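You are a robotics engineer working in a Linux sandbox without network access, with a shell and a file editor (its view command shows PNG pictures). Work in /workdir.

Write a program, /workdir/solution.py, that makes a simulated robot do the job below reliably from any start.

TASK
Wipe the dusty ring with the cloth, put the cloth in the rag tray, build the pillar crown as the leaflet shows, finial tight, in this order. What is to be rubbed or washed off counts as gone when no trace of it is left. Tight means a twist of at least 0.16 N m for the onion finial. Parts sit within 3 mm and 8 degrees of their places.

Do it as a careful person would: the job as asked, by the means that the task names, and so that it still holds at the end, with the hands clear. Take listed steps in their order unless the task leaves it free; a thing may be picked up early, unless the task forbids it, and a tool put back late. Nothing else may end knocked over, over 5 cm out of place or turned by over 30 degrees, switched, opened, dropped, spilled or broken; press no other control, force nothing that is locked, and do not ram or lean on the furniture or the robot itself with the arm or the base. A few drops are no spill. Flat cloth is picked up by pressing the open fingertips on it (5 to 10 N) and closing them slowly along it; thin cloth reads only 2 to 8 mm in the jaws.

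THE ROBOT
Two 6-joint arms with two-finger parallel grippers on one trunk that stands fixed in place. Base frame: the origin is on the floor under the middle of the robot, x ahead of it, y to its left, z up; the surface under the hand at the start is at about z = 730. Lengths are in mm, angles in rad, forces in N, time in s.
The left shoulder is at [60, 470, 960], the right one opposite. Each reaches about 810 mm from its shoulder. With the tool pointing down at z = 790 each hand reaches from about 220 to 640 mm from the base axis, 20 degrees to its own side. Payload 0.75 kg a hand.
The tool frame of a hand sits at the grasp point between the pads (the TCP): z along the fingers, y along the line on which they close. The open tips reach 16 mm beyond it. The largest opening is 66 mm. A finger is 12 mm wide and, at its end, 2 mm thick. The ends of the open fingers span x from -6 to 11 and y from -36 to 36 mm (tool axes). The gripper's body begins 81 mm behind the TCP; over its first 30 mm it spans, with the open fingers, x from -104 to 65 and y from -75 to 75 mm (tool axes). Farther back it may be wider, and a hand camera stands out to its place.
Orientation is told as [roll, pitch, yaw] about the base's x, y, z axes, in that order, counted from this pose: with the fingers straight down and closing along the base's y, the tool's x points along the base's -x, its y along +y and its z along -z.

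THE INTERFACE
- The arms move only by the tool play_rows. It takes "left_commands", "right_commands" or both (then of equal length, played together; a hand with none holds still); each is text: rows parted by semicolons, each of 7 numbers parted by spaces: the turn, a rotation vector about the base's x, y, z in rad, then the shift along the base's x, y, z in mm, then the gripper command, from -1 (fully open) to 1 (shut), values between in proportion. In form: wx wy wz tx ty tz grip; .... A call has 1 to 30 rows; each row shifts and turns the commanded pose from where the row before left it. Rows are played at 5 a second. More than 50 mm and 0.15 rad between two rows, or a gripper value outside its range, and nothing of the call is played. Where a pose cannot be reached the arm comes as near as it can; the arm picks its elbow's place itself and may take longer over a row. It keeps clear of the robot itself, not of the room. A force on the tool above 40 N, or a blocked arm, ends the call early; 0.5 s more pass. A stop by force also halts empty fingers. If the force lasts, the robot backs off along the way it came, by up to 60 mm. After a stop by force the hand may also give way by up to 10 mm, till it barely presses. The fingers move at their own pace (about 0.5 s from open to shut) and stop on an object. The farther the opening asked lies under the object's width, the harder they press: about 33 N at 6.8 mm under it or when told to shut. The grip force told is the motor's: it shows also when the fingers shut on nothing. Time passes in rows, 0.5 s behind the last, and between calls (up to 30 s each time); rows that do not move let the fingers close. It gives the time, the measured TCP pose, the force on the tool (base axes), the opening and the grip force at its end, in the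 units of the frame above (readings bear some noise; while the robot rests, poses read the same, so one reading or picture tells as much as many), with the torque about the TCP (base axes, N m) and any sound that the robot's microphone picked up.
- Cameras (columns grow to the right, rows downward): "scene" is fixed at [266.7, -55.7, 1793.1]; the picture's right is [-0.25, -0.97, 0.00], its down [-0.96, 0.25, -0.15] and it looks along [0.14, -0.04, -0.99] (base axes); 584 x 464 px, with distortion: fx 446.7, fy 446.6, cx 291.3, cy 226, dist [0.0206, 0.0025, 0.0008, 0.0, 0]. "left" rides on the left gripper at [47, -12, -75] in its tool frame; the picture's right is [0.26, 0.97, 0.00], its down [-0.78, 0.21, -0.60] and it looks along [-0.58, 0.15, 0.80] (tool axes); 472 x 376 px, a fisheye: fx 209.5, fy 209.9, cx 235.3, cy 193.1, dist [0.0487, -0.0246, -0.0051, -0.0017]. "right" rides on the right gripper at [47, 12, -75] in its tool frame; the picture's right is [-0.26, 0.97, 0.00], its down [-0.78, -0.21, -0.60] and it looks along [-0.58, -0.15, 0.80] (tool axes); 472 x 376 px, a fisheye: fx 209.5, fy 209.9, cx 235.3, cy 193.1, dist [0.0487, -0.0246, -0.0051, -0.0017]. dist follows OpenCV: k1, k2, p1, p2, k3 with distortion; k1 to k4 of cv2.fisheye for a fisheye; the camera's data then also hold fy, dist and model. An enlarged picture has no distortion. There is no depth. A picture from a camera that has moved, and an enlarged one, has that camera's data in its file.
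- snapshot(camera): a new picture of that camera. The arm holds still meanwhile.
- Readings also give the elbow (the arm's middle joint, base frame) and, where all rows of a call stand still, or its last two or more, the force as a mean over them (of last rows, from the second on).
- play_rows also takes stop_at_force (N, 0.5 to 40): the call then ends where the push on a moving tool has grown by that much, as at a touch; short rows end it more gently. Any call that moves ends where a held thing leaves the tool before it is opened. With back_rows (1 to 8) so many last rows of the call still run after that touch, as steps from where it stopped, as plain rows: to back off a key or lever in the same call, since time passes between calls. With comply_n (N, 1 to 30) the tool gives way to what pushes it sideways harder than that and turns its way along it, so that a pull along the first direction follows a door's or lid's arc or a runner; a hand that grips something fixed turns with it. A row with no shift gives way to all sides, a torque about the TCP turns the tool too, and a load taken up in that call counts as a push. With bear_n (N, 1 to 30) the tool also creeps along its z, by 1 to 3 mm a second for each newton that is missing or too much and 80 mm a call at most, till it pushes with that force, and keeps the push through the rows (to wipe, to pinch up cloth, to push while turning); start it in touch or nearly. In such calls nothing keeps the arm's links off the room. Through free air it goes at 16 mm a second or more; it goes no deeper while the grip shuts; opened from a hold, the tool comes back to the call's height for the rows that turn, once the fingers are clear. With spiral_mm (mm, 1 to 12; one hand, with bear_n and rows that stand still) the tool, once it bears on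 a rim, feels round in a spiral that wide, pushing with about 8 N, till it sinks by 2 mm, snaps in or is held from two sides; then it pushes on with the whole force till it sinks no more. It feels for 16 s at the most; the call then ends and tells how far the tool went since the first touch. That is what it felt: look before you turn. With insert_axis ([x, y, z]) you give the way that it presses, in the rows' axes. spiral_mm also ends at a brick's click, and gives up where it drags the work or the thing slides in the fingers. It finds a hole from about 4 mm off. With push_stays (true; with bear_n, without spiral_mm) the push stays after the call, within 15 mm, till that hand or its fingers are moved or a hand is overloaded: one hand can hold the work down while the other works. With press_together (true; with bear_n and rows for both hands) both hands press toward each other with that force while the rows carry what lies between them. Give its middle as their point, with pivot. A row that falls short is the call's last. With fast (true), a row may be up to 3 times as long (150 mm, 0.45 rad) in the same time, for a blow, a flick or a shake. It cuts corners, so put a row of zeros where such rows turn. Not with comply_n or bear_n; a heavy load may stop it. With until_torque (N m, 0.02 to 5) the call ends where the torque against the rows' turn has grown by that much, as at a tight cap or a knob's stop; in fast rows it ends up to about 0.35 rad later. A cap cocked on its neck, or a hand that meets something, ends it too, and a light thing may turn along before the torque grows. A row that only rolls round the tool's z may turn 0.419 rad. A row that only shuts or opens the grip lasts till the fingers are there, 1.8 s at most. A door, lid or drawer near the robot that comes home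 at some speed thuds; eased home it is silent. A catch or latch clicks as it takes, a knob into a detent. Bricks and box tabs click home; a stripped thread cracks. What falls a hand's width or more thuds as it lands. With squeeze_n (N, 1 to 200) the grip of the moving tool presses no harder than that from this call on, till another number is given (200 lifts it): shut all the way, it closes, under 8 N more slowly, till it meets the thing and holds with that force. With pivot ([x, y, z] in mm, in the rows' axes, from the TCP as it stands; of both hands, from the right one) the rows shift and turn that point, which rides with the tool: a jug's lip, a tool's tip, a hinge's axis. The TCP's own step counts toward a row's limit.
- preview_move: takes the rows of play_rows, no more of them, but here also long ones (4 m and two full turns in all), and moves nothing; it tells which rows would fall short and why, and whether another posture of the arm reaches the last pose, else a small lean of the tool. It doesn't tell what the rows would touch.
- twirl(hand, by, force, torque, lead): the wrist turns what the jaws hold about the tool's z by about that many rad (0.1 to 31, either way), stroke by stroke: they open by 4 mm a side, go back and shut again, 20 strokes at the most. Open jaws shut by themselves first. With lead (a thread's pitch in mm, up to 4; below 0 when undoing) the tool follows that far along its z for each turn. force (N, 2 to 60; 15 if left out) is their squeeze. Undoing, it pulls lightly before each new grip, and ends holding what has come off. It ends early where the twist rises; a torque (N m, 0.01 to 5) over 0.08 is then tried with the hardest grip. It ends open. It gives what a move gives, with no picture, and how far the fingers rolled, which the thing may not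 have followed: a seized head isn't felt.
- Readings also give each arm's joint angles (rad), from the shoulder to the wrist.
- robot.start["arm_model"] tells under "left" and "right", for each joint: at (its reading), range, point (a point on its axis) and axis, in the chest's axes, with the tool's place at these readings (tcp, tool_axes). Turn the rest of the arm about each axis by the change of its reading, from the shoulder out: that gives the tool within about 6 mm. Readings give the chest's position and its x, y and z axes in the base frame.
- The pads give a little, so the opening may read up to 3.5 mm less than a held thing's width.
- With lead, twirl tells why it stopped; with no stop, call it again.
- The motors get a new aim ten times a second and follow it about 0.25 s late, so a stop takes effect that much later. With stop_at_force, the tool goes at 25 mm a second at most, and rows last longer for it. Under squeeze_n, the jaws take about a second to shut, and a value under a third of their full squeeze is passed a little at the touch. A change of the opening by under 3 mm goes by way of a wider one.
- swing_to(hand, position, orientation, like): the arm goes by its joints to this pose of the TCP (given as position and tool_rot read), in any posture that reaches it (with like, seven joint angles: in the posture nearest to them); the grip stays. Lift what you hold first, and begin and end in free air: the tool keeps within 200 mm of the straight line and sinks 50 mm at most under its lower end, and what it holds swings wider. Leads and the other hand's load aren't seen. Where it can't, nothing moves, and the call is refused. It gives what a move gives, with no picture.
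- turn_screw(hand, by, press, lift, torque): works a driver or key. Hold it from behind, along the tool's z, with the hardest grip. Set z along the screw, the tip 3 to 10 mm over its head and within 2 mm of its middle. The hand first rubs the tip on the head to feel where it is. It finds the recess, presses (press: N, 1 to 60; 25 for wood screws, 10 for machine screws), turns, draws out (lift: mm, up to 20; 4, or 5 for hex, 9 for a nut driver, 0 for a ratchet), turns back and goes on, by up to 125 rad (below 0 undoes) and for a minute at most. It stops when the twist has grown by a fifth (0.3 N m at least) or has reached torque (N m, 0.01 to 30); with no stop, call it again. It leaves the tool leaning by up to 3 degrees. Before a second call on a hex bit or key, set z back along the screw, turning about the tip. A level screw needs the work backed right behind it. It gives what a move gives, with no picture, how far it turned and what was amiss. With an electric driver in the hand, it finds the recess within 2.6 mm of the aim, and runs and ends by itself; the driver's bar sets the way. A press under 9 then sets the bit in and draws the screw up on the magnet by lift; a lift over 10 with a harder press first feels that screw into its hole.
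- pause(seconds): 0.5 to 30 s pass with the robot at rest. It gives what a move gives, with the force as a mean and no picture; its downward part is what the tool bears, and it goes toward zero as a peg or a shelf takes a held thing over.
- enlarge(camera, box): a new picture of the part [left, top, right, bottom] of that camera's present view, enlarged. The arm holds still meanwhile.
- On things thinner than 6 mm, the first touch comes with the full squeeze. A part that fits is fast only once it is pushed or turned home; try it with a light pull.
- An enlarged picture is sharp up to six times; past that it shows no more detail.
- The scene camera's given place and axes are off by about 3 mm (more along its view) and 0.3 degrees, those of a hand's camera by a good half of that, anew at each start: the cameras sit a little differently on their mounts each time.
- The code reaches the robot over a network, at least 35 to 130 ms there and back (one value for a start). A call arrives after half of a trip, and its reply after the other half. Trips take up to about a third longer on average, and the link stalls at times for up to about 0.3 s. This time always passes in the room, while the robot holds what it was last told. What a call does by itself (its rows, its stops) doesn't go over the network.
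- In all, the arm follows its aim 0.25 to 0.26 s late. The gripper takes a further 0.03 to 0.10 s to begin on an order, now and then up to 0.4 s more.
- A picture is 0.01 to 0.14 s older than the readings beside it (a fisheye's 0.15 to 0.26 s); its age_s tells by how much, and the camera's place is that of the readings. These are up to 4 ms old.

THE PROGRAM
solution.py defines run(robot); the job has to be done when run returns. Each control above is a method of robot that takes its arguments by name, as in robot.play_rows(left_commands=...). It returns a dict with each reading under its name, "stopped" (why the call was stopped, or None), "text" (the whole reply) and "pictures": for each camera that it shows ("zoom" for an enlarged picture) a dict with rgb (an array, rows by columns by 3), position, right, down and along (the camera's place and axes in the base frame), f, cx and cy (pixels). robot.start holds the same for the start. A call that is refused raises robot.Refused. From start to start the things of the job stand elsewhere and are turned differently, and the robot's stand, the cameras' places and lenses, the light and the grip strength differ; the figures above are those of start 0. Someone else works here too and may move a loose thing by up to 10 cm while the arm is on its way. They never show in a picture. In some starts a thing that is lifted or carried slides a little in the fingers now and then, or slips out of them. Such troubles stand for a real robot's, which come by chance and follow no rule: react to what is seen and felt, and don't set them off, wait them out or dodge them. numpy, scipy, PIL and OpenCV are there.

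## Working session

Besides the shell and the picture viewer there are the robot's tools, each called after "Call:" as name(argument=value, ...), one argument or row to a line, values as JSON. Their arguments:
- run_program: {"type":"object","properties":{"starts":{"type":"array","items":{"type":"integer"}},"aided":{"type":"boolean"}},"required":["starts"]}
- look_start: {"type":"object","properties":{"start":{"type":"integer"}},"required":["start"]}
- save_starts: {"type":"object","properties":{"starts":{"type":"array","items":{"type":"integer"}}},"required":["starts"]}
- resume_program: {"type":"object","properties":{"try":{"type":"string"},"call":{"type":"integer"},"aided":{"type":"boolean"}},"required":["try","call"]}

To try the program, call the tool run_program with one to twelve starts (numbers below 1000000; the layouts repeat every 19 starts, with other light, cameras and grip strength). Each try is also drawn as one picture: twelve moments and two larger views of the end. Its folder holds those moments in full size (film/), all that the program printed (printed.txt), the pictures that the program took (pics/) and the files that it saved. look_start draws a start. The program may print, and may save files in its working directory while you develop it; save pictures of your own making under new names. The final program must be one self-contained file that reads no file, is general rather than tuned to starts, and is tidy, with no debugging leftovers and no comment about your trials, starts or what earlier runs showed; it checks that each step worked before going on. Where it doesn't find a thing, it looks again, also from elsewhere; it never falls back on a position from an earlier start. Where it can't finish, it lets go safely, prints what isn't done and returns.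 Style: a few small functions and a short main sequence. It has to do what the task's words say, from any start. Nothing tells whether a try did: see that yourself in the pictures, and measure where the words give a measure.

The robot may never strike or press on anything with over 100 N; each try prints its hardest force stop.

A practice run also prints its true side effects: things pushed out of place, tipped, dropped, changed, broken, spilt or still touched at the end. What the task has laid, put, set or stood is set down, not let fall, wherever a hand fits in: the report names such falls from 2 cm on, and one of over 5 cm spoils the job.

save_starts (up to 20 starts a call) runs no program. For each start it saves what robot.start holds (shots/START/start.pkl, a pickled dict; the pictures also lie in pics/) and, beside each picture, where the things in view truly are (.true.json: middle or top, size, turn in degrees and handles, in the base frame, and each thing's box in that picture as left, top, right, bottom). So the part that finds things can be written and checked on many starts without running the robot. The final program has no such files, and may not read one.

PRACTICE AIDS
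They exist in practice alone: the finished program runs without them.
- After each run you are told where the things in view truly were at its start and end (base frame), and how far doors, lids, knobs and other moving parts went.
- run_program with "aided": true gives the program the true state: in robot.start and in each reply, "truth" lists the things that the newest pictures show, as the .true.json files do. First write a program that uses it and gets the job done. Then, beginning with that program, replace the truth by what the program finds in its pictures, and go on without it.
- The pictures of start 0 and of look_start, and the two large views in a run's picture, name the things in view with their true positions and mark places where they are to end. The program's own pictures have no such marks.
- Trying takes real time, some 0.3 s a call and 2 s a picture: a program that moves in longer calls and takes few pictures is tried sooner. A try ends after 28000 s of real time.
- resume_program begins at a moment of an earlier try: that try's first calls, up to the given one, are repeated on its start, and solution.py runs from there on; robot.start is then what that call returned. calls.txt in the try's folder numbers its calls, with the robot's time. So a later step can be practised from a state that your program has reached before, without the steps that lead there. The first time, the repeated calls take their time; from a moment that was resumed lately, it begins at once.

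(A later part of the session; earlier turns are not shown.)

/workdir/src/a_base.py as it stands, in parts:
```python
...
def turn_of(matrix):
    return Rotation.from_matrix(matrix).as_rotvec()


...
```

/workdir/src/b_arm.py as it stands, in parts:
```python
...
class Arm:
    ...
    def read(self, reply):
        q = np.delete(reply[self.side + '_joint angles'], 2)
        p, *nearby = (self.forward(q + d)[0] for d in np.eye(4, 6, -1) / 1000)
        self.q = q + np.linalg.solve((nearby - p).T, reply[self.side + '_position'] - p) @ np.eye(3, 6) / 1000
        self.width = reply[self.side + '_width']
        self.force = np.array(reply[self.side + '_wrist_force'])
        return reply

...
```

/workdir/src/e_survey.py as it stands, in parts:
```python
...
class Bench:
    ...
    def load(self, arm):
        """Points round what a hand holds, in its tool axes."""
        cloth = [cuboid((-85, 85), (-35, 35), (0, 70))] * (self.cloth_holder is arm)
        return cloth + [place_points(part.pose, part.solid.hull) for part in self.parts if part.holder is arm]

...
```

```bash
cd /workdir && cat src/g_handle.py src/h_build.py src/i_cloth.py
```

```text
# ---------------------------------------------------------------- picking and placing

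def upright(place, z=BOARD):
    return level(place, z), np.eye(3)


def above(pose, height):
    return pose[0] + UP * height, pose[1]


def sight(view, name, solid, pose, reach, lean=0.01):
    """The exact pose of something that is expected within reach of a pose."""
    guesses = [above(pose, dz) for dz in (0, -3, 3)[:1 + 2 * (reach > 5)]]
    found = locate(view, solid, guesses, grid(reach, 0.7, EX, EY), [2, 2, 2, lean, lean, lean])
    if found.quality < 0.2:
        raise Trouble('the %s is not where it was' % name)
    return found.pose


def sharpen(robot, view, solid, pose, spread, frame=np.eye(3), focus=None):
    """Refine a pose in an enlarged picture."""
    view = view.enlarge(robot, place_points(pose, solid.hull if focus is None else focus))
    return refine(view, solid, pose, spread, frame, (10, 7, 5, 3, 3)).pose


def check_hold(part, view, reach=6):
    """See how a part now sits between the fingers."""
    arm = part.holder
    if arm.width < 1.4 * part.solid.radius:
        raise Trouble('the %s has slipped out of the fingers' % part.name)
    p, R = compose(arm.pose(), part.pose)
    axes, pinch = arm.pose()[1], p + R[:, 2] * part.pinch
    swings = [turn(axes[:, 1] * a) for a in np.arange(-reach, reach + 1, 3) / 35]
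    shifts = (grid(reach, 0.8, axes[:, 0], axes[:, 2]) + grid(1, 1, axes[:, 1])[:, None]).reshape(-1, 3)
    found = locate(view, part.solid, [(pinch + S @ (p - pinch), S @ R) for S in swings], shifts, [2, 1, 2, 0.01, 0.1, 0.01], axes)
    if found.quality < 0.12:
        raise Trouble('the %s has shifted in the fingers' % part.name)
    part.pose = compose(invert(arm.pose()), sharpen(arm.robot, view, part.solid, found.pose, [1, 1, 1, 0.01, 0.05, 0.01], axes))


def close_on(part, arm, pose):
    """Shut the fingers on a part at a pose, which centres it between them."""
    p, R = compose(invert(arm.pose()), pose)
    arm.grip(0)
    if not 1.4 * part.solid.radius < arm.width < 2 * part.solid.radius + 3:
        raise Trouble('the fingers did not close on the %s' % part.name)
    part.pose, part.holder = (p - EY * (p + R[:, 2] * part.pinch), R), arm


def pick(bench, part, stance):
    """Look at a part from above, go down round it, close the fingers and lift it."""
    arm, rise = stance.arm, part.solid.height + 22
    take_turn(bench, arm)
    arm.opening = opening_for(part)
    travel(bench, arm, arm.solve(*aim(stance, above(part.pose, rise))))
    view, lean = arm.look(), 0.01 if part.pose[1][2, 2] > 0.99 else 0.06
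    pose = sharpen(bench.robot, view, part.solid, sight(view, part.name, part.solid, part.pose, 16, lean), [2, 2, 2, lean, lean, lean])
    arm.settle(*aim(stance, above(pose, rise - 12)), 1.5)
    arm.move(*aim(stance, pose), step=8)
    close_on(part, arm, pose)
    arm.move(arm.pose()[0] + UP * 30, step=10)
    check_hold(part, arm.look())


def let_go(part, pose, rise):
    arm = part.holder
    arm.grip(opening_for(part))
    part.pose, part.holder = pose, None
    arm.move(arm.pose()[0] + UP * rise, step=12)


def set_down(bench, part, place):
    arm, pose = part.holder, upright(place)
    stance = best_stance(bench, arm, pose, [part.pose], opening_for(part), obstacles(bench))
    if stance.hold is None:
        raise Trouble('no room to set the %s down' % part.name)
    take_turn(bench, arm)
    travel(bench, arm, arm.solve(*aim(stance, above(pose, 25))))
    check_hold(part, arm.look())
    arm.move(*aim(stance._replace(hold=part.pose), above(pose, 5)), step=6)
    arm.press(3)
    let_go(part, pose, part.solid.height + 25)


def free_places(bench, part, avoid=()):
    """Places on the board with room for a part."""
    places = bench.board.centre + grid(280, 25, EX, EY)
    room = np.min([gap_to(block, places) for block in [*obstacles(bench, part), *avoid]], 0) - part.solid.radius
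    return places[(room > 20) & (gap_to(bench.board, places) < -part.solid.radius - 12)]


def best_place(bench, part, grasps, tilt, avoid=()):
    """The best of some grasps, and where to set the part down with it for the left hand to pick it up at this tilt."""
    places = [(grasp_for(bench, bench.left, part, [tilt], upright(place)).cost, place) for place in free_places(bench, part, avoid)]
    best = np.inf, None, None
    for later, place in sorted(places, key=cost_of):
        for grasp in grasps:
            if later + grasp.cost < best[0]:
                drop = best_stance(bench, grasp.arm, upright(place), [grasp.hold], opening_for(part), obstacles(bench, part))
                best = min(best, (later + grasp.cost + drop.cost, grasp, place), key=cost_of)
    if best[1] is None:
        raise Trouble('no way to bring the %s to the left hand' % part.name)
    return best[1:]


def relay(bench, part, tilt, avoid=()):
    """Carry a part to where the left hand can pick it up at this tilt."""
    grasps = [grasp_for(bench, arm, part, [lean]) for arm in bench.arms for lean in ANY_TILTS]
    grasp, place = best_place(bench, part, grasps, tilt, avoid)
    pick(bench, part, grasp)
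    set_down(bench, part, place)


def fetch(bench, part, tilts):
    """Get a part into the left hand, by way of another place if need be."""
    if part.holder:
        return
    if grasp_for(bench, bench.left, part, tilts).cost > 9:
        relay(bench, part, tilts[0])
    stance = grasp_for(bench, bench.left, part, tilts)
    if stance.hold is None:
        raise Trouble('no room to grasp the %s' % part.name)
    pick(bench, part, stance)


def facing(bench, pose, distance, tilt=0):
    """The right hand's pose on the axis of a presented ring, with its fingers across those of the left."""
    axis = pose[1][:, 2]
    across = unit(np.cross(axis, bench.left.pose()[1][:, 1]))
    R = np.array([np.cross(across, axis), across, axis]).T @ turn(-EY * np.radians(tilt))
    return pose[0] - axis * distance - R @ PINCH, R


def present(bench, ring, tilt=0):
    """Hold a ring up in the left hand, underside toward the right hand; returns its pose as the right hand sees it."""
    left, right = bench.arms
    fetch(bench, ring, BUILD_TILTS)
    postures = [left.solve(np.array([390.0, 0, z]), tool(-100, 90, 150)) for z in (930, 980, 1040)]
    travel(bench, left, max(postures, key=lambda q: min(clearance(obstacles(bench), left.body(q, np.vstack(PALM))), 25)))
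    p, R = pose = compose(left.pose(), ring.pose)
    right.opening = WIDE_OPEN
    travel(bench, right, right.solve(*facing(bench, pose, 90, tilt)))
    right.move(*facing(bench, pose, 40, tilt))
    found = locate(right.look(), ring.solid, [(p + R[:, 2] * d, R) for d in (0, -4, 4, -8, 8)],
                   grid(16, 0.8, *R.T[:2]), [3, 3, 3, 0.03, 0.03, 0.03])
    if found.quality < 0.2:
        raise Trouble('the right hand does not see the %s' % ring.name)
    return found.pose


def flip(bench, ring):
    """Turn a ring over by passing it to the right hand, which sets it down."""
    left, right = bench.arms
    pose = present(bench, ring, 30)
    right.move(*facing(bench, pose, -5, 30), step=6)
    close_on(ring, right, pose)
    ring.pose = compose(ring.pose, (UP * ring.solid.height, turn(EX * np.pi)))
    ring.solid, ring.pinch = FLIPPED_RING, 20
    left.grip(WIDE_OPEN)
    left.move(left.pose()[0] - left.pose()[1][:, 2] * 70, step=12)
    check_hold(ring, right.look())
    set_down(bench, ring, best_place(bench, ring, [Stance(0, right, ring.pose, None)], BUILD_TILTS[0])[1])


# ---------------------------------------------------------------- building

PILLAR_TOP, STUD_TOP = 136, 149
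BUILD_REACH, SCREW_REACH = 680, 525  # from the left shoulder to the pillar


def plan_slide(bench, reach):
    """The best stance at the pillar, the shift that brings it within reach, and the ground that the plate sweeps."""
    plate, best = bench.plate, (np.inf, None, None, None)
    holds = [ideal_hold(Part('pillar', GLOBE, 74), tilt) for tilt in (58, 68)]
    shifts = grid(300, 12, EX, EY)
    distance = norm(level(plate.centre + shifts - bench.left.shoulder))
    for shift in shifts[(distance < reach - 5) & (distance > reach - 25)]:
        swept = [plate._replace(centre=plate.centre + shift * t, radius=8) for t in np.linspace(0.1, 1, 10)]
        rims = [polygon(box_corners(block, BOARD)[:4], 6)[0] for block in swept]
        if gap_to(bench.board, rims[-1]).max() > 5 or gap_to(bench.tray, np.array(rims)).min() < 5:
            continue
        blockers = in_the_way(bench, swept)
        effort = norm(shift) / 60 + 5 * len(blockers)
        blocks = [block for block in obstacles(bench, pillar=False) if all(block.centre is not part.pose[0] for part in blockers)]
        for arm in bench.arms if effort < best[0] else ():
            stance = best_stance(bench, arm, upright(plate.centre), holds, WIDE_OPEN, blocks, shift, back=60)
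            best = min(best, (effort + stance.cost, stance, shift, swept), key=cost_of)
    if best[1] is None:
        raise Trouble('no way to slide the plate within reach')
    return best[1:]


def in_the_way(bench, swept):
    return [part for part in bench.loose() if min(gap_to(block, part.block().centre) for block in swept) < part.block().radius]


def slide_plate(bench, reach):
    """If the pillar is too far from the left shoulder, take hold of it and slide its plate nearer."""
    while norm(level(bench.plate.centre - bench.left.shoulder)) > reach + 8:
        stance, shift, swept = plan_slide(bench, reach)
        blockers = in_the_way(bench, swept)
        if blockers:
            relay(bench, blockers[0], BUILD_TILTS[0], swept)
            continue
        arm, back = stance.arm, -55 * unit(level(stance.rotation[:, 2]))
        take_turn(bench, arm)
        arm.opening = WIDE_OPEN
        travel(bench, arm, arm.solve(aim(stance, upright(bench.plate.centre))[0] + back + UP * 30, stance.rotation))
        p = aim(stance, upright(sight_stack(bench, arm, 16)[0]))[0]
        arm.move(p + back * 0.7, step=10)
        arm.move(p, step=8)
        arm.grip(0)
        if arm.width < 20:
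            raise Trouble('the fingers did not close on the pillar')
        start = arm.pose()[0]
        arm.move(start + shift, step=8)
        shift_plate(bench, level(arm.pose()[0] - start))
        arm.grip(WIDE_OPEN)
        arm.move(arm.pose()[0] + back + UP * 20, step=12)
        sight_stack(bench, arm, 16)


def shift_plate(bench, shift):
    bench.plate = bench.plate._replace(centre=bench.plate.centre + shift)
    for part in bench.parts:
        if part.fitted:
            part.pose = part.pose[0] + shift, part.pose[1]


def stack_solid(bench):
    """The outline of the pillar with all that sits on it, as one solid."""
    section, z = [(0, 12)], 12
    for part in bench.rings:
        if part.fitted:
            section += [(r, z + h) for r, h in part.solid.profile()]
            z += part.solid.height
    return Solid(section + [(12.3, z), (12.3, 134), (10.8, 135.8)] * int(z < 134) + [(3.5, 136), (3.5, STUD_TOP), (0, STUD_TOP)], 0.8)


def sight_stack(bench, arm, reach, view=None):
    """Note where the pillar stands; returns the pose of its foot."""
    foot = sight(view or past_hand(bench, arm), 'pillar', stack_solid(bench), upright(bench.plate.centre), reach, 0.003)
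    shift_plate(bench, level(foot[0] - bench.plate.centre))
    return foot


def line_up(bench, part, seat, aside):
    """Hold a part over the pillar, or aside from it, and look at both; returns the stance and the pillar's foot."""
    arm, hover = part.holder, STUD_TOP + 16
    stance = best_stance(bench, arm, upright(bench.plate.centre, BOARD + seat), [part.pose], opening_for(part),
                         obstacles(bench, pillar=False), UP * (hover - seat))
    if stance.hold is None:
        raise Trouble('the pillar is out of reach')
    take_turn(bench, arm)
    p, R = aim(stance, upright(bench.plate.centre, BOARD + hover))
    travel(bench, arm, arm.solve(p - R[:, 0] * aside, R))
    view = arm.look()
    check_hold(part, view)
    view.hide(place_points(compose(arm.pose(), part.pose), part.solid.hull))
    foot = sharpen(bench.robot, view, stack_solid(bench), sight_stack(bench, arm, 14, view), [2, 2, 2, 0.003, 0.003, 0.003],
                   focus=cuboid((-25, 25), (-25, 25), (PILLAR_TOP - 25, STUD_TOP)))
    return stance._replace(hold=part.pose), foot


def feel_down(part, foot, depth):
    """Lower a held part till it is under that height over the foot, feeling round for the way if it meets a rim."""
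    for options in ({}, {'spiral_mm': 4}, {'spiral_mm': 6}):
        part.holder.press(5, **options)
        height = compose(part.holder.pose(), part.pose)[0][2] - foot[0][2]
        if height < depth:
            return height
    raise Trouble('the %s does not go down' % part.name)


def thread(bench, ring):
    """Lower the held ring over the pillar to its seat."""
    arm, seat, entry = ring.holder, bench.stack_height(), PILLAR_TOP - ring.solid.bore
    stance, foot = line_up(bench, ring, seat, 0)
    arm.settle(*aim(stance, above(foot, entry + 5)), 0.8)
    height = feel_down(ring, foot, entry - 9)
    if height > seat + 12:
        arm.move(arm.pose()[0] - UP * (height - seat - 8), step=8)
    feel_down(ring, foot, seat + 5)
    let_go(ring, upright(foot[0], BOARD + seat), ring.solid.height + 20)
    ring.fitted = True


def screw(bench):
    """Set the held finial on the stud and screw it tight."""
    finial, arm = bench.finial, bench.left
    stance, foot = line_up(bench, finial, PILLAR_TOP, 48)
    arm.settle(*aim(stance, above(foot, STUD_TOP + 6)), 0.8)
    arm.press(5)
    bench.robot.snapshot(camera='left')
    arm.press(5, spiral_mm=4)
    for _ in range(3):
        reply = arm.read(bench.robot.twirl(hand=arm.side, by=25, torque=0.22, lead=1.5))
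        bench.robot.snapshot(camera='left')
        if reply['stopped']:
            break
    finial.fitted = True
    let_go(finial, upright(foot[0], BOARD + PILLAR_TOP), 60)


# ---------------------------------------------------------------- the cloth

def check_cloth(arm):
    if not 0.8 < arm.width < 15:
        raise Trouble('the cloth is not in the fingers')


def pick_cloth(bench):
    """Press the open fingertips on the cloth, close them along it and lift it."""
    arm, place = bench.right, bench.cloth.centre
    R = tool(np.degrees(np.arctan2(*(place - arm.shoulder)[1::-1])), 0)
    arm.opening = WIDE_OPEN
    travel(bench, arm, arm.solve(level(place, TABLE + 90), R))
    arm.move(level(place, TABLE + 30), step=12)
    arm.rest(8, bear_n=6)
    arm.play([np.zeros(6)] * 8, np.linspace(WIDE_OPEN, 0, 8), bear_n=6)
    arm.move(arm.pose()[0] + UP * 160, step=25)
    check_cloth(arm)
    bench.cloth, bench.cloth_taken, bench.cloth_holder = None, True, arm


def sheen(ring):
    """How strongly the held ring's side mirrors its surroundings; dust blurs that."""
    arm = ring.holder
    view = arm.look()
    check_hold(ring, view, 12)
    pose = compose(arm.pose(), ring.pose)
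    view = view.enlarge(arm.robot, place_points(pose, ring.solid.hull))
    eye = place_points(invert(pose), view.eye)
    arcs = [[heading(np.degrees(np.arctan2(eye[1], eye[0])) + a) * r + UP * z for a in range(-54, 55, 3)]
            for r, z in ((30, 4), (30, 8), (25.8, 15), (21.3, 21))]
    shades = np.log(sample(view.smooth, view.project(place_points(pose, np.array(arcs)))).mean(-1) + 10)
    return np.abs(np.diff(shades, 2)).mean()


def wipe(bench):
    """Rub the cloth round and round the ring, which the left hand holds, until it is past changing."""
    ring, left, right = bench.rings[0], *bench.arms
    pose = present(bench, ring)
    offset = pose[0] - compose(left.pose(), ring.pose)[0]
    if not bench.cloth_holder:
        right.move(*facing(bench, pose, 100))
        pick_cloth(bench)
    travel(bench, right, right.solve(*facing(bench, pose, 100)))
    shines = [sheen(ring)]
    for batch in range(3):
        p, R = compose(left.pose(), ring.pose)
        right.move(*facing(bench, (p + offset, R), -7))
        circles = [30 * min(1, k / 3, (30 - k) / 2) * R @ heading(36 * k) for k in range(31)]
        right.play(np.c_[np.zeros((30, 3)), np.diff(circles, axis=0)])
        right.move(*facing(bench, pose, 100), step=25)
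        check_cloth(right)
        left.rest(1)
        shines.append(sheen(ring))
    say('shines', np.round(np.array(shines) * 100))
    bench.wiped = True


def stow_cloth(bench):
    """Lay the cloth along the diagonal of the tray."""
    arm, tray = bench.right, bench.tray
    pose = level(tray.centre, BOARD + 22), turn(UP * tray.yaw)
    holds = [(UP * 16, tool(0, tilt).T) for tilt in (0, 12, 24)]
    blocks = [block for block in obstacles(bench) if block is not tray]
    stance = best_stance(bench, arm, pose, holds, WIDE_OPEN, blocks, UP * 80, range(45, 360, 90))
    if stance.hold is None:
        raise Trouble('the tray is out of reach')
    take_turn(bench, arm)
    travel(bench, arm, arm.solve(*aim(stance, above(pose, 90))))
    check_cloth(arm)
    arm.move(*aim(stance, pose), step=12)
    arm.grip(WIDE_OPEN)
    arm.move(arm.pose()[0] + UP * 110, step=20)
    bench.cloth_holder, bench.stowed = None, True
```

```bash
cd /workdir && cat dev/harness.py dev/z6.py dev/mock.py dev/res.sh dev/mk.sh dev/ov.py dev/load.py dev/truebench.py dev/sheet.py
```

```text
# ---- dev harness
import pickle,time,os,traceback
np.set_printoptions(precision=1,suppress=True,linewidth=200)
class Rec:
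    def __init__(s,r): s.r=r; s.start=r.start; s.log=[]; s.t=0; s.truth=[]
    def __getattr__(s,n):
        def f(**k):
            o=getattr(s.r,n)(**k)
            s.log.append((n,k,o)); s.t=o.get('t',s.t)
            if o.get('truth') and n=='snapshot': s.truth=o['truth']
            if o.get('stopped'): say('STOP',o['stopped'])
            if n in('twirl',): say(k,[l for l in o['text'].split('\n') if not l.startswith(('right_','chest'))])
            return o
        return f
RB=[None]; DEPTH=[0]; T0=time.time()
def say(*a):
    open('log.txt','a').write('%4d %5.0f '%(len(RB[0].log),RB[0].t)+'  '*DEPTH[0]+' '.join(str(x) for x in a)+'\n')
def _overlay(view,solid,pose,tag):
    im=cv2.resize(view.rgb[...,::-1].astype(np.uint8),None,fx=2,fy=2,interpolation=cv2.INTER_CUBIC)
    for u in view.project(posed_outline(solid,pose,view.eye)[0]):
        if view.shows(u): cv2.circle(im,(int(round(u[0]*2+.5)),int(round(u[1]*2+.5))),1,(255,0,255),-1)
    cv2.imwrite('ov_%03d_%s.jpg'%(len(RB[0].log),tag),im)
_locate=locate
def locate(view,solid,guesses,*a,**k):
    r=_locate(view,solid,guesses,*a,**k)
    if view.fisheye or k.get('tries',3)!=2:
        tag='r%dh%d'%(solid.radius,solid.height)
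        ax=r.pose[1][:,2]
        say('fit',tag,'q%.2f'%r.quality,r.pose[0],'moved',r.pose[0]-guesses[0][0],'lean',np.degrees(ax[:2]),_true(solid,r.pose)); _overlay(view,solid,r.pose,tag)
    return r
SOLIDS='WIDE_RING NARROW_RING FLIPPED_RING BAND GLOBE FINIAL'.split()
def _enc(v):
    if isinstance(v,Arm): return ('@arm',v.side)
    if isinstance(v,Block): return ('@block',tuple(v))
    if isinstance(v,Solid): return ('@solid',[n for n in SOLIDS if globals()[n] is v][0])
    return v
def checkpoint(b):
    st={'bench':{k:_enc(v) for k,v in vars(b).items() if k not in('robot','left','right','arms','rings','finial','parts')},
        'parts':[{k:_enc(v) for k,v in vars(p).items()} for p in b.parts],
        'arms':[{k:({x:y for x,y in v.items() if x!='rgb'} if k=='lens' else v) for k,v in vars(a).items() if k!='robot'} for a in b.arms],'n':len(RB[0].log)}
    pickle.dump(st,open('state_%03d.pkl'%len(RB[0].log),'wb'))
def restore(robot,st):
    init=Arm.__init__
    def fake(self,robot,side): vars(self).update(st['arms'][side=='right']); self.robot=robot
    Arm.__init__=fake; b=Bench(robot); Arm.__init__=init
    def dec(v):
        if type(v) is tuple and len(v)==2 and isinstance(v[0],str) and v[0][0]=='@':
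            return {'@arm':lambda x:getattr(b,x),'@block':lambda x:Block(*x),'@solid':lambda x:globals()[x]}[v[0]](v[1])
        return v
    vars(b).update({k:dec(v) for k,v in st['bench'].items()})
    for p,d in zip(b.parts,st['parts']): vars(p).update({k:dec(v) for k,v in d.items()})
    return b
def _wrap(name):
    g=globals()[name]
    def f(*a,**k):
        if isinstance(a[0],Bench): checkpoint(a[0])
        say(name,*[getattr(x,'name',None) or getattr(x,'side',None) or ('cost %.1f %s tilt %.0f az %.0f'%(x.cost,x.arm.side,angle(x.rotation[:,2],-UP),np.degrees(np.arctan2(-x.rotation[1,0],-x.rotation[0,0]))) if isinstance(x,Stance) else x if isinstance(x,(np.ndarray,int,float)) else '') for x in a[1:]]); DEPTH[0]+=1
        try: return g(*a,**k)
        except Trouble as e: say('TROUBLE',e); raise
        finally: DEPTH[0]-=1
    globals()[name]=f
for _n in 'survey calibrate pick set_down relay thread slide_plate wipe pick_cloth stow_cloth flip screw recover present'.split():
    if _n in globals(): _wrap(_n)
def _wm(name):
    g=getattr(Arm,name)
    def f(self,p,*a,**k):
        n=len(RB[0].log); g(self,p,*a,**k); say(name,self.side[0],p,'err',self.pose()[0]-p,'calls',len(RB[0].log)-n,'F',self.force,'w',self.width)
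    setattr(Arm,name,f)
_wm('move'); _wm('settle')
def _true(solid,pose):
    c=pose[0]+pose[1][:,2]*(74.5 if solid.height==149 else solid.height/2)
    T=[t for t in RB[0].truth if 'centre' in t and 'size' in t and (solid.height==149)==('plate' in t['name']) and abs(t['size'][2]-solid.height)<3]
    if not T: return ''
    t=min(T,key=lambda t:norm(c-t['centre'])); return 'vs true %s tilt %s'%(c-t['centre'],t.get('tilt'))
_sharpen=sharpen
def sharpen(robot,view,solid,pose,spread,frame=np.eye(3),focus=None):
    view=view.enlarge(robot,place_points(pose,solid.hull if focus is None else focus))
    r=refine(view,solid,pose,spread,frame,(10,7,5,3,3)); tag='Zr%dh%d'%(solid.radius,solid.height)
    say(' zoom q%.2f'%r.quality,r.pose[0],'moved',r.pose[0]-pose[0],'lean',np.degrees(r.pose[1][:2,2]),_true(solid,r.pose)); _overlay(view,solid,r.pose,tag)
    return r.pose
_press=Arm.press
def _pr(self,*a,**k):
    p=self.pose()[0]; r=_press(self,*a,**k); say('press',a[0],k,'went',self.pose()[0]-p,'F',self.force,'w',self.width,[l for l in r['text'].split('\n') if not l.startswith(('left','right','chest','t:','stopped'))]); return r
Arm.press=_pr
def dev(robot,main):
    RB[0]=robot=Rec(robot)
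    try: main(robot)
    except Trouble as e: print('TROUBLE',e)
    except Exception as e: say(traceback.format_exc()); print('CRASH',repr(e))
    finally: pickle.dump((robot.start,robot.log),open('rec.pkl','wb')); say('end; real %.0f s'%(time.time()-T0))
def begin(robot):
    if 'STATE' in globals():
        import base64; st=pickle.loads(base64.b64decode(STATE)); robot.log+=[('old',{},{})]*globals().get('AT',st['n']); b=restore(robot,st)
        if 'left_position' in robot.start:
            for a in b.arms: a.read(robot.start)
        return b
    b=Bench(robot); find_board(b,View(robot.start['pictures']['scene'])); b.right.swing(PARK)
    for a in b.arms: calibrate(b,a)
    survey(b); return b
def main(robot):
    b=begin(robot); x=b.plate.centre
    slide_plate(b,BUILD_REACH)
    if abs(x[1]-80)<20 and x[0]<520: wipe(b); stow_cloth(b)
    for part in b.rings:
        if part is b.rings[4]: flip(b,part)
        fetch(b,part,BUILD_TILTS); thread(b,part)
    slide_plate(b,SCREW_REACH)
    fetch(b,b.finial,[0]); screw(b)
    travel(b,b.left,PARK)
def run(robot): dev(robot,main)
# offline mock: python3 dev/mock.py layouts...   (runs solution.py's run() with ideal motion and stubbed vision)
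import sys,os,pickle,json,time,shutil
sys.argv,ARGS=sys.argv[:1],sys.argv[1:]
exec(open('/workdir/dev/truebench.py').read().split("if __name__")[0])
_tb=true_bench
TB={int(s):_tb(int(s)) for s in ARGS}
src=open('/workdir/solution.py').read().replace('# ---- dev harness','exec(STUBS)\n# ---- dev harness')
STUBS='''
def locate(view,solid,guesses,*a,**k): return Sighting(50,.5,guesses[len(guesses)//2] if len(guesses)>4 and a[-1] is not None and len(a)>2 else guesses[0])
def refine(view,solid,pose,*a,**k): return Sighting(50,.5,pose)
def calibrate(b,a): a.swing(PARK)
def find_board(b,v): M.b=b; b.board=Block(*M.T.board)
def survey(b):
    for a in b.arms: a.opening=0; a.swing(overview(a))
    if b.plate is None:
        b.tray,b.plate,b.cloth=[Block(*x) for x in (M.T.tray,M.T.plate,M.T.cloth)]
        for p,t in zip(b.parts,M.T.parts): p.pose=t.pose
_V=View.__init__; _C={}
def _vi(self,picture,pose=None,camera='scene'):
    if not _C: _V(self,picture,pose,camera); _C.update(vars(self))
    vars(self).update(_C); self.covers=[]; self.camera=camera; self.clear=self.clear.copy()
    if pose: self.eye,self.axes=pose
View.__init__=_vi
'''
class Mock:
    Refused=RuntimeError
    def __init__(s,n):
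        s.start=Fake(n).start; s.T=TB[n]; s.t=0; s.b=None; s.A={a.side:a for a in s.T.arms}; s.w={'left':66.,'right':66.}
        s.cmd={k:a.forward(a.q+a.ahead) for k,a in s.A.items()}; s.q={k:a.q for k,a in s.A.items()}; s.low=[]; s.holding={}
    def reply(s):
        o={'t':s.t,'stopped':None,'text':'','pictures':{}}
        for k,a in s.A.items(): o.update({k+'_joint angles':np.insert(s.q[k],2,0),k+'_position':a.forward(s.q[k])[0],k+'_width':s.w[k],k+'_wrist_force':[0,0,0]})
        return o
    def snapshot(s,camera): return {'pictures':{camera:s.start['pictures'][camera]}}
    def enlarge(s,camera,box): assert box[2]>box[0] and box[3]>box[1]; return {'pictures':{'zoom':s.start['pictures']['scene']}}
    def twirl(s,hand,**k): s.t+=20; s.w[hand]=50; return dict(s.reply(),text='the twist rose',stopped='twist')
    def pause(s,seconds): s.t+=seconds; return s.reply()
    def play_rows(s,**k):
        side='left' if 'left_commands' in k else 'right'; a=s.A[side]; arm=getattr(s.b,side); b=s.b
        rows=np.array([r.split() for r in k[side+'_commands'].split(';')],float); assert 1<=len(rows)<=30; s.t+=len(rows)*.2+.6
        for r in rows:
            assert norm(r[3:6])<=50 and (norm(r[:3])<=.15) and -1<=r[6]<=1,r
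            s.cmd[side]=s.cmd[side][0]+r[3:6],turn(r[:3])@s.cmd[side][1]
            q=a.solve(*s.cmd[side]); assert q is not None,('unreachable',s.cmd[side][0])
            if q[4]<.25 or abs(q[3])>3 or abs(q[5])>3: s.low.append((len(G['RB'][0].log),'wrist',round(q[4],2)))
            if b.plate:
                pts=arm.body(q-arm.ahead,np.vstack(G['fingers'](s.w[side])+G['PALM']+b.load(arm)))
                room=G['clearance']([x for x in G['obstacles'](b,pillar=False)[:4]],pts)
                other=b.arms[side=='left']; op=other.body(other.q,np.vstack(G['PALM'])); gap=norm(arm.body(q,np.vstack(G['PALM']))[::3,None]-op[::2]).min()
                if room<0 or gap<24: s.low.append((len(G['RB'][0].log),round(room),round(gap)))
        held=[p for p in b.parts if p.holder is arm]
        if k.get('bear_n') and held:
            foot=compose(a.forward(q-arm.ahead),held[0].pose)[0]
            floor=BOARD+(b.stack_height() if norm(level(foot-b.plate.centre))<9 else 0)
            s.cmd[side]=s.cmd[side][0]-UP*min(foot[2]-floor,80 if k.get('spiral_mm') else 3.2*len(rows)),s.cmd[side][1]; q=a.solve(*s.cmd[side])
        s.q[side]=q-arm.ahead; w=(1-r[6])*33; p=a.forward(s.q[side])[0]
        if w>=s.w[side] or w>30: s.holding[side]=0
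        if w<5 and not s.holding.get(side):
            near=[(norm(p-(compose(x.holder.pose(),x.pose) if x.holder else x.pose)[0]-UP*x.pinch*.5),2*x.solid.radius-.8) for x in b.parts if x.pose]
            if b.plate: near+=[(norm(p-level(b.plate.centre,820))+5,24.5)]
            if b.cloth: near+=[(norm(p-level(b.cloth.centre,760)),2.5)]
            d,ww=min(near+[(45,0)]); s.holding[side]=ww
        s.w[side]=max(w,s.holding.get(side,0))
        return s.reply()
for n in TB:
    d='/tmp/mock%d'%n; shutil.rmtree(d,ignore_errors=True); os.makedirs(d); os.chdir('/workdir'); M=Mock(n); os.chdir(d)
    G={'STUBS':STUBS,'M':M}; t0=time.time(); exec(compile(src,'/workdir/solution.py','exec'),G); G['_overlay']=lambda *a:0
    G['run'](M); L=open('log.txt').read()
    print(n,'t %.0f calls %d cpu %.0f'%(M.t,len(G['RB'][0].log),time.time()-t0),'relays',L.count('relay'),'low',{k:(r,g) for k,r,g in M.low})
    if 'Traceback' in L: print(L[L.index('Traceback'):][-500:])
#!/bin/bash
# res.sh rundir N main.py : build a solution that resumes from a checkpoint
cd /workdir; f=$(printf "$1/state_%03d.pkl" $2); echo "STATE='$(base64 -w0 $f)'" > /tmp/state.py; shift; shift
dev/mk.sh dev/harness.py /tmp/state.py "$@"
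#!/bin/bash
cat /workdir/src/[a-y]_*.py "$@" > /workdir/solution.py
import sys,cv2,glob,numpy as np
# usage: ov.py dir cols scale x0 y0 x1 y1 patterns...
d=sys.argv[1]; cols=int(sys.argv[2]); sc=float(sys.argv[3]); x0,y0,x1,y1=map(int,sys.argv[4:8]); ims=[]
for p in sys.argv[8:]:
    for f in sorted(glob.glob(f'{d}/ov_{p}*')):
        im=cv2.imread(f)[y0:y1,x0:x1].copy(); cv2.putText(im,f.split('ov_')[1][:-4],(4,18),0,0.6,(0,255,255),2); ims.append(im)
H=max(i.shape[0] for i in ims);W=max(i.shape[1] for i in ims); S=np.zeros((-(-len(ims)//cols)*H,cols*W,3),np.uint8)
for k,i in enumerate(ims): S[k//cols*H:k//cols*H+i.shape[0],k%cols*W:k%cols*W+i.shape[1]]=i
cv2.imwrite('/tmp/a.png',cv2.resize(S,None,fx=sc,fy=sc,interpolation=cv2.INTER_AREA))
import glob,pickle,json,sys,os
os.chdir('/workdir')
for f in sorted(glob.glob('src/[a-y]_*.py')): exec(compile(open(f).read(),f,'exec'))
np.set_printoptions(precision=2, suppress=True, linewidth=170)
class Fake:
    def __init__(s,n): s.start=pickle.load(open(f'shots/{n}/start.pkl','rb'))
def truth_at(s):
    t={}
    for c in ['scene','left','right']:
        for th in json.load(open(f'shots/{s%19}/pics/000_{c}.true.json'))['things']:
            if 'centre' in th: t[(th['name'],tuple(th['centre']))]=th
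    return list(t.values())
def draw(v,P,s=2,col=(255,0,255),im=None,pose=None):
    if im is None: im=cv2.resize(v.rgb[...,::-1].astype(np.uint8),None,fx=s,fy=s,interpolation=cv2.INTER_CUBIC)
    for u in v.project(np.reshape(P,(-1,3)),pose):
        if np.abs(u).max()<3000: cv2.circle(im,(int(round((u[0]+.5)*s-.5)),int(round((u[1]+.5)*s-.5))),1 if s>1.5 else 0,col,-1)
    return im
def sheet(ims,cols,out='/tmp/a.png',sc=1):
    H=max(i.shape[0] for i in ims);W=max(i.shape[1] for i in ims); S=np.zeros((-(-len(ims)//cols)*H,cols*W,3),np.uint8)
    for k,i in enumerate(ims): S[k//cols*H:k//cols*H+i.shape[0],k%cols*W:k%cols*W+i.shape[1]]=i
    cv2.imwrite(out,cv2.resize(S,None,fx=sc,fy=sc,interpolation=cv2.INTER_AREA))
class Replay:
    def __init__(s,d):
        s.start,s.log=pickle.load(open(d+'/rec.pkl','rb'))
    def snapshot(s,camera): return s.log[0][2]
    def enlarge(s,camera,box): return min((l for l in s.log if l[0]=='enlarge'),key=lambda l:np.abs(np.subtract(l[1]['box'],box)).sum())[2]
class Replay2:
    """replays a full call log; enlarge returns the nearest recorded box of that camera"""
    def __init__(s,d):
        s.start,s.log=pickle.load(open(d+'/rec.pkl','rb')); s.seq=[l for l in s.log if l[0]!='enlarge']
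    def enlarge(s,camera,box): return min((l for l in s.log if l[0]=='enlarge' and l[1]['camera']==camera),key=lambda l:np.abs(np.subtract(l[1]['box'],box)).sum())[2]
    def __getattr__(s,n):
        def f(**k):
            if not s.seq: raise Trouble('log ended')
            l=s.seq.pop(0); assert l[0]==n,(l[0],n); return l[2]
        return f
exec(open('/workdir/dev/load.py').read())
import time
def true_bench(s):
    b=Bench(Fake(s)); T=truth_at(s); g=lambda n:[t for t in T if n in t['name']]
    B={}
    for k in [s]+[x for x in range(300,360) if x%19==s]:
        for c in ['scene','left','right']:
            for th in json.load(open(f'shots/{k}/pics/000_{c}.true.json'))['things']:
                if 'centre' in th: B.setdefault(th['name'],{})[tuple(th['centre'])]=th
    g=lambda n:[t for k in B if n in k for t in B[k].values()]
    yaw=lambda t:np.radians(t.get('turn',t.get('yaw_deg',t.get('turn_deg',0))))
    t=g('board')[0]; b.board=Block(level(t['centre']),BOARD_SIZE,np.pi/2,0,BOARD)
    t=g('tray')[0]; b.tray=Block(level(t['centre']),TRAY_SIZE,yaw(t),0,767)
    t=g('plate')[0]; b.plate=Block(level(t['centre']),PLATE_SIZE,yaw(t),0,752)
    t=g('cloth')[0]; b.cloth=Block(level(t['centre']),(170,170),0,0,770)
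    for p,t in zip(b.parts,[g('dusty')[0],g('band')[0],g('globe')[0],g('band')[-1],g('bright')[0],g('finial')[0]]): p.pose=upright(t['centre'])
    return b
if __name__=='__main__':
  print(truth_at(0)[0])
  for s in range(19):
    b=true_bench(s); o=[]; t0=time.time()
    for p in b.rings:
        st=grasp_for(b,b.left,p,BUILD_TILTS); o.append('%4.1f'%st.cost)
        if p is b.rings[4]: o.append('R%4.1f'%grasp_for(b,b.right,p,BUILD_TILTS).cost)
        seat=b.stack_height()
        blocks = [block for block in obstacles(b,p) if norm(level(block.centre - b.plate.centre)) > 5]
        st=best_stance(b,b.left,upright(b.plate.centre,BOARD+seat),[st.hold or ideal_hold(p,45)],opening_for(p),blocks,164-seat); o.append('(%4.1f)'%st.cost)
        p.fitted=True; p.pose=upright(b.plate.centre,BOARD+seat)
    print(s,round(norm(level(b.plate.centre-b.left.shoulder))),*o,'fin R %.1f'%grasp_for(b,b.right,b.finial,ANY_TILTS).cost,round(time.time()-t0,1))
import sys, cv2, numpy as np
# usage: sheet.py out cols scale files...
out,cols,sc=sys.argv[1],int(sys.argv[2]),float(sys.argv[3])
ims=[]
for f in sys.argv[4:]:
    im=cv2.imread(f)
    im=cv2.resize(im,None,fx=sc,fy=sc,interpolation=cv2.INTER_AREA if sc<1 else cv2.INTER_CUBIC)
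    cv2.putText(im,f.split('/')[-1][:-4],(3,14),0,0.5,(0,255,255),1)
    ims.append(im)
H=max(i.shape[0] for i in ims);W=max(i.shape[1] for i in ims)
rows=(len(ims)+cols-1)//cols
S=np.zeros((rows*H,cols*W,3),np.uint8)
for k,i in enumerate(ims): S[k//cols*H:k//cols*H+i.shape[0],k%cols*W:k%cols*W+i.shape[1]]=i
cv2.imwrite(out,S)
```

```bash
cd /workdir && ls runs | tail -8; cat runs/032_start3/log.txt | tail -60
```

```text
029_start14
030_start14
031_start14
031_start3
031_start4
032_start14
032_start3
032_start4
   1     5 calibrate left
  14    36 calibrate right
  27    67 survey
  41    75 slide_plate 680
  44    99   fit r12h149 q0.48 [ 605.3 -132.3  744.4] moved [ 3.8 -3.3  2.4] lean [-0.   0.1] vs true [ 7.2 -1.2  2.9] tilt 0
  45   101   move r [ 560.2 -132.3  824.3] err [-0.5  0.2 -1.7] calls 1 F [-10.4  -9.9   6.5] w 66.0
  46   103   move r [ 598.7 -132.3  824.3] err [ 0.1 -0.6  0. ] calls 1 F [-12.6 -10.9   6. ] w 66.0
  48   109   move r [515.4 -12.2 823.4] err [ 7.2 -9.6 -0.5] calls 1 F [ -7.3 -21.6   5.5] w 24.3
  50   112   move r [460.6 -12.5 843.8] err [-0.1 -1.2 -0.9] calls 1 F [ 8.9 16.6 -9.5] w 66.0
  51   112   fit r12h149 q0.52 [521.8 -22.2 744.5] moved [-6.7 -0.3  2.5] lean [0. 0.] vs true [ 0.9 -1.2  3. ] tilt 0
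  51   112 pick dusty ring cost 4.8 left tilt 50 az -21
  56   132   fit r30h24 q0.52 [419.9 -51.2 739.5] moved [ 1.  -0.6 -0.7] lean [-0.1 -0.2] vs true [ 2.9 -0.3 -2.5] tilt 0
  57   132    zoom q-0.01 [420.5 -51.3 738.8] moved [ 0.6 -0.1 -0.6] lean [-0.5 -0.6] vs true [ 3.4 -0.5 -3.2] tilt 0
  58   136   settle l [415.3 -49.7 791.9] err [-0.2 -0.6 -1.5] calls 1 F [-7.6 14.   7.4] w 65.8
  59   138   move l [415.3 -49.7 757.9] err [ 0.7 -1.9  2.9] calls 1 F [-6.9 13.2  9.4] w 65.8
  61   141   move l [416.6 -52.8 790.9] err [-2.8  4.6 -9.3] calls 1 F [  9.3 -18.3 -12.6] w 58.4
  62   141   fit r30h24 q0.34 [414.5 -47.9 764.2] moved [-4.8  1.7  4.4] lean [ 1.  -1.6] vs true [0.7 0.7 1.1] tilt 1
  63   141    zoom q0.14 [414.7 -47.8 764.5] moved [0.2 0.2 0.4] lean [ 0.9 -1.3] vs true [0.8 1.  1.5] tilt 1
  63   141 thread dusty ring
  65   144   fit r30h24 q0.40 [523.6 -24.8 914.5] moved [-1.7  0.4 -0.5] lean [0.2 0.4] vs true [1.6 1.3 2.5] tilt 1
  66   144    zoom q0.18 [523.7 -24.6 914.9] moved [0.1 0.2 0.4] lean [-0.1  0.5] vs true [1.6 1.5 2.9] tilt 1
  66   144   fit r12h149 q0.28 [522.3 -20.3 739.2] moved [ 0.4  1.9 -2.8] lean [-0.  0.] vs true [ 1.2  0.8 -2.3] tilt 0
  67   144    zoom q0.10 [521.7 -20.  739.6] moved [-0.6  0.3  0.4] lean [-0.1  0.1] vs true [ 0.6  1.2 -1.9] tilt 0
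  69   150   settle l [520.5 -20.  875.7] err [ 0.4  0.2 -1.8] calls 2 F [ 1.6 -3.2  3.8] w 58.4
  70   153   press 5 {} went [ -0.5   0.2 -26.6] F [-4.   4.7  6.3] w 58.4 []
  71   155   move l [520.4 -19.5 776.7] err [ 0.4 -0.5 -0.7] calls 1 F [-11.1  12.5   7.7] w 58.4
  72   158   press 5 {} went [ 1.7 -1.6 -3.2] F [-9.8 11.5 10.8] w 58.3 []
  74   161   move l [522.5 -22.  816.8] err [ -3.1   4.1 -12.2] calls 1 F [ 12.  -16.3 -11.2] w 65.7
  74   161 pick first band cost 1.9 left tilt 46 az 41
  76   166   fit r18h16 q0.48 [445.8 131.  738.8] moved [-3.  -2.4 -3.6] lean [-1.1  0.1] vs true [-0.4  1.  -3.2] tilt 0
  77   166    zoom q0.01 [445.8 130.2 739.6] moved [ 0.  -0.8  0.8] lean [-0.3  0.4] vs true [-0.3  0.2 -2.4] tilt 0
  78   169   settle l [442.1 127.3 785.2] err [-0.5 -0.9 -0.9] calls 1 F [-8.7 13.7  6.1] w 53.9
  79   171   move l [442.1 127.3 759.2] err [ 0.5 -0.8  1.9] calls 1 F [-10.9  13.9   8.5] w 53.9
  81   174   move l [443.4 126.7 791. ] err [-2.1  1.6 -6.6] calls 1 F [  8.2 -13.   -9.7] w 35.0
  82   174   fit r18h16 q0.37 [445.7 132.1 766.3] moved [-0.5 -0.5  3.1] lean [-0.2 -0.3] vs true [0.7 1.1 1.3] tilt 0
  83   174    zoom q0.39 [444.7 131.4 766.8] moved [-1.1 -0.7  0.5] lean [-0.2 -0.2] vs true [-0.4  0.3  1.8] tilt 0
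  83   174 thread first band
  85   180   fit r18h16 q0.40 [523.7 -20.2 912.5] moved [-0.5  0.  -0.9] lean [1.  0.1] vs true [0.8 1.8 2.5] tilt 1
  86   180    zoom q0.38 [522.6 -19.3 913.2] moved [-1.   0.9  0.7] lean [0.5 0.3] vs true [-0.3  2.7  3.2] tilt 1
  86   180   fit r30h149 q0.34 [523.3 -20.6 739.2] moved [ 1.1 -0.4 -2.8] lean [0. 0.] vs true [ 1.3  1.4 -2.3] tilt 0
  87   180    zoom q0.13 [522.1 -20.  740.4] moved [-1.2  0.6  1.2] lean [0.1 0. ] vs true [ 0.2  2.  -1.1] tilt 0
  90   188   settle l [518.3 -18.  899.1] err [2.  0.1 4.9] calls 3 F [ 1.6 -2.1  5.8] w 35.3
  91   190   press 5 {} went [ 0.5 -1.3 -7.5] F [-1.2  1.   9.3] w 35.1 []
  92   193   STOP stopped in row 9 (left hand): it sank and bears again, or is held from two sides; the commanded pose is now the measured one
  92   193   press 5 {'spiral_mm': 4} went [-0.2 -0.5 -5.3] F [-2.2  2.7  0.5] w 35.0 ['the left tool went since the first touch: [-0.2, -0.4, -5.3]']
  93   205   STOP stopped in row 9 (left hand): it sank and bears again, or is held from two sides; the commanded pose is now the measured one
  93   205   press 5 {'spiral_mm': 6} went [-0.3  0.1 -3.3] F [ 0.5  0.1 -0.2] w 34.9 ['the left tool went since the first touch: [-1.5, 1.1, -3.6]']
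  93   205   TROUBLE the first band does not go down
  93   205 end; real 196 s
```

```bash
cd /workdir && cat > /tmp/t.py <<'E'
exec(open('dev/load.py').read())
st,log=pickle.load(open('runs/032_start3/rec.pkl','rb'))
for i in list(range(66,74))+list(range(83,93)):
    n,k,o=log[i]
    if n=='play_rows':
        rows=np.array([r.split() for r in k['left_commands'].split(';')],float)
        print(i+1,len(rows),rows[:,3:6].sum(0),o['left_position'],np.round(np.delete(o['left_joint angles'],2),3),o['left_wrist_force'],o['left_ft_torque'],o['left_width'])
        if 87<=i<=89: print(rows[:,3:6].T)
print(log[89][2]['text'])
E
python3 /tmp/t.py; ls runs/032_start3/film | head -20
```

```text
68 9 [ -0.84   4.83 -55.72] [526.6, -11.2, 871.4] [ 0.94  0.84  1.13 -0.92  0.6   1.31] [0.1, -0.4, 5.3] [0.22, 0.09, 0.33] 58.4
69 6 [-0.64 -1.43  0.67] [526.4, -12.4, 870.3] [ 0.93  0.84  1.13 -0.89  0.59  1.28] [1.6, -3.2, 3.8] [0.23, 0.12, 0.3] 58.4
70 9 [0. 0. 0.] [526.3, -11.9, 844.0] [ 0.93  0.88  1.14 -0.96  0.56  1.36] [-4.0, 4.7, 6.3] [0.26, 0.08, 0.35] 58.4
71 11 [  3.27  -2.64 -65.38] [527.7, -11.9, 773.6] [ 0.93  1.03  1.11 -1.14  0.5   1.57] [-11.1, 12.5, 7.7] [0.24, 0.02, 0.37] 58.4
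72 9 [0. 0. 0.] [529.6, -13.4, 770.5] [ 0.93  1.04  1.1  -1.17  0.5   1.6 ] [-9.8, 11.5, 10.8] [0.17, -0.04, 0.0] 58.3
73 2 [0. 0. 0.] [529.6, -13.9, 770.5] [ 0.93  1.04  1.1  -1.18  0.5   1.6 ] [-6.1, 7.5, 9.0] [0.08, 0.0, 0.06] 65.7
74 6 [ 0.17  0.15 64.15] [525.9, -10.0, 801.9] [ 0.93  0.96  1.15 -1.06  0.52  1.48] [12.0, -16.3, -11.2] [-0.2, -0.03, -0.31] 65.7
84 17 [  77.76 -142.4   122.94] [522.3, -12.3, 927.2] [ 0.87  0.74  1.06 -0.37  0.65  0.64] [0.8, -2.6, 5.4] [0.27, 0.31, 0.14] 35.3
88 7 [ -1.89  -2.38 -31.66] [521.7, -13.7, 892.2] [ 0.88  0.78  1.1  -0.45  0.59  0.73] [-4.3, 5.5, 4.3] [0.25, 0.27, 0.18] 35.3
[[ -2.02  -0.08   0.07   0.07   0.07   0.     0.  ]
 [ -2.14  -0.29   0.02   0.02   0.02   0.     0.  ]
 [-10.87 -10.84  -3.31  -3.31  -3.31   0.     0.  ]]
89 7 [2.43 3.05 3.31] [521.3, -11.8, 892.4] [ 0.88  0.77  1.12 -0.46  0.57  0.74] [3.6, -6.1, 3.9] [0.31, 0.27, 0.18] 35.3
[[  3.88  -0.06  -1.52   0.07   0.07   0.     0.  ]
 [  0.24   0.78   1.99   0.02   0.02   0.     0.  ]
 [ 35.36   6.57 -32.01  -3.31  -3.31   0.     0.  ]]
90 7 [ 0.91 -0.7   3.13] [524.1, -12.5, 900.4] [ 0.88  0.78  1.09 -0.44  0.6   0.72] [1.6, -2.1, 5.8] [0.3, 0.3, 0.2] 35.3
[[  2.16   0.13  -1.52   0.07   0.07   0.     0.  ]
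 [ -2.56  -0.17   1.99   0.02   0.02   0.     0.  ]
 [ 35.17   6.58 -32.01  -3.31  -3.31   0.     0.  ]]
91 9 [0. 0. 0.] [524.9, -13.6, 892.9] [ 0.88  0.79  1.1  -0.47  0.57  0.75] [-1.2, 1.0, 9.3] [0.4, 0.36, 0.19] 35.1
92 9 [0. 0. 0.] [525.1, -13.8, 887.6] [ 0.88  0.79  1.13 -0.51  0.53  0.78] [-2.2, 2.7, 0.5] [-0.34, -0.08, -0.18] 35.0
93 9 [0. 0. 0.] [525.6, -13.1, 884.4] [ 0.88  0.78  1.18 -0.63  0.47  0.92] [0.5, 0.1, -0.2] [-0.33, -0.11, -0.18] 34.9
t: 187.8
left_position: [524.1, -12.5, 900.4]
left_tool_rot: [-0.077, -0.754, -0.407]
left_wrist_force: [1.6, -2.1, 5.8]
left_mean force: [1.62, -2.91, 5.01]
left_ft_torque: [0.3, 0.3, 0.2]
left_width: 35.3
left_finger_force: 33.0
left_joint angles: [0.876, 0.775, 0.0, 1.091, -0.442, 0.599, 0.721]
left_elbow: [221.2, 275.5, 1132.9]
right_position: [268.2, -644.7, 1029.2]
right_tool_rot: [0.005, -0.049, -0.702]
right_wrist_force: [0.8, -0.9, -0.5]
right_mean force: [1.26, -1.12, 0.13]
right_ft_torque: [-0.04, 0.02, -0.03]
right_width: 66.0
right_finger_force: 0.0
right_joint angles: [-0.703, -0.312, 0.0, 2.0, 0.005, 1.407, -0.003]
right_elbow: [34.8, -448.2, 1263.0]
left joints allow a turn about the tool's z of: [3.665, -2.269]
chest position: [0.1, 0.1, 960.1]
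chest axes: [[1.0, 0.0, 0.0], [0.0, 1.0, 0.0], [0.0, 0.0, 1.0]]
00_0s.png
01_15s.png
02_40s.png
03_54s.png
04_71s.png
05_83s.png
06_101s.png
07_122s.png
08_139s.png
09_158s.png
10_190s.png
11_205s.png
```

```bash
cd /workdir && cat > /tmp/t.py <<'E'
exec(open('dev/load.py').read())
np.set_printoptions(precision=3)
for d in ['032_start3','032_start4','031_start14','031_start3','031_start4']:
  st,log=pickle.load(open(f'runs/{d}/rec.pkl','rb')); last=None
  print(d)
  for i,(n,k,o) in enumerate(log):
    if n=='play_rows' and 'left_commands' in k:
        if k.get('bear_n') and last is not None:
            R=lambda o:Rotation.from_euler('xyz',o['left_tool_rot']).as_matrix()
            print(i+1,{a:b for a,b in k.items() if a in('bear_n','spiral_mm')},np.subtract(o['left_position'],last['left_position']),np.degrees(turn_of(R(o)@R(last).T)),last['left_ft_torque'],o['left_ft_torque'],round(o['t']-last['t'],1))
        last=o
E
python3 /tmp/t.py
```

```text
032_start3
70 {'bear_n': 5} [ -0.1   0.5 -26.3] [ 0.144 -0.034  0.003] [0.23, 0.12, 0.3] [0.26, 0.08, 0.35] 2.5
72 {'bear_n': 5} [ 1.9 -1.5 -3.1] [-0.284 -0.582 -0.176] [0.24, 0.02, 0.37] [0.17, -0.04, 0.0] 2.4
91 {'bear_n': 5} [ 0.8 -1.1 -7.5] [-0.34  -0.477  0.111] [0.3, 0.3, 0.2] [0.4, 0.36, 0.19] 2.4
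92 {'bear_n': 5, 'spiral_mm': 4} [ 0.2 -0.2 -5.3] [-0.269 -1.133 -0.602] [0.4, 0.36, 0.19] [-0.34, -0.08, -0.18] 3.1
93 {'bear_n': 5, 'spiral_mm': 6} [ 0.5  0.7 -3.2] [-1.752 -1.995  0.908] [-0.34, -0.08, -0.18] [-0.33, -0.11, -0.18] 12.0
032_start4
100 {'bear_n': 5} [  0.5   0.1 -25.4] [-0.231  0.002 -0.065] [0.02, 0.03, -0.19] [-0.04, 0.22, -0.35] 2.4
102 {'bear_n': 5} [ 0.6 -0.6 -0.1] [-0.008 -0.058 -0.131] [0.13, 0.02, -0.01] [0.06, 0.1, 0.04] 2.4
103 {'bear_n': 5, 'spiral_mm': 4} [-0.2 -0.9 -0.4] [-1.088  0.075  2.563] [0.06, 0.1, 0.04] [-0.1, 0.35, -0.03] 16.7
104 {'bear_n': 5, 'spiral_mm': 6} [ 4.8 -0.7  0.7] [ 0.563 -0.122 -1.448] [-0.1, 0.35, -0.03] [-0.17, 0.52, -0.68] 17.4
031_start14
031_start3
031_start4
```

```bash
cd /workdir && ls runs/032_start3/ov_08* && python3 dev/ov.py runs/032_start3 2 0.75 0 0 1200 900 085 086 087
```

```text
runs/032_start3/ov_082_r18h16.jpg
runs/032_start3/ov_083_Zr18h16.jpg
runs/032_start3/ov_085_r18h16.jpg
runs/032_start3/ov_086_Zr18h16.jpg
runs/032_start3/ov_086_r30h149.jpg
runs/032_start3/ov_087_Zr30h149.jpg
```

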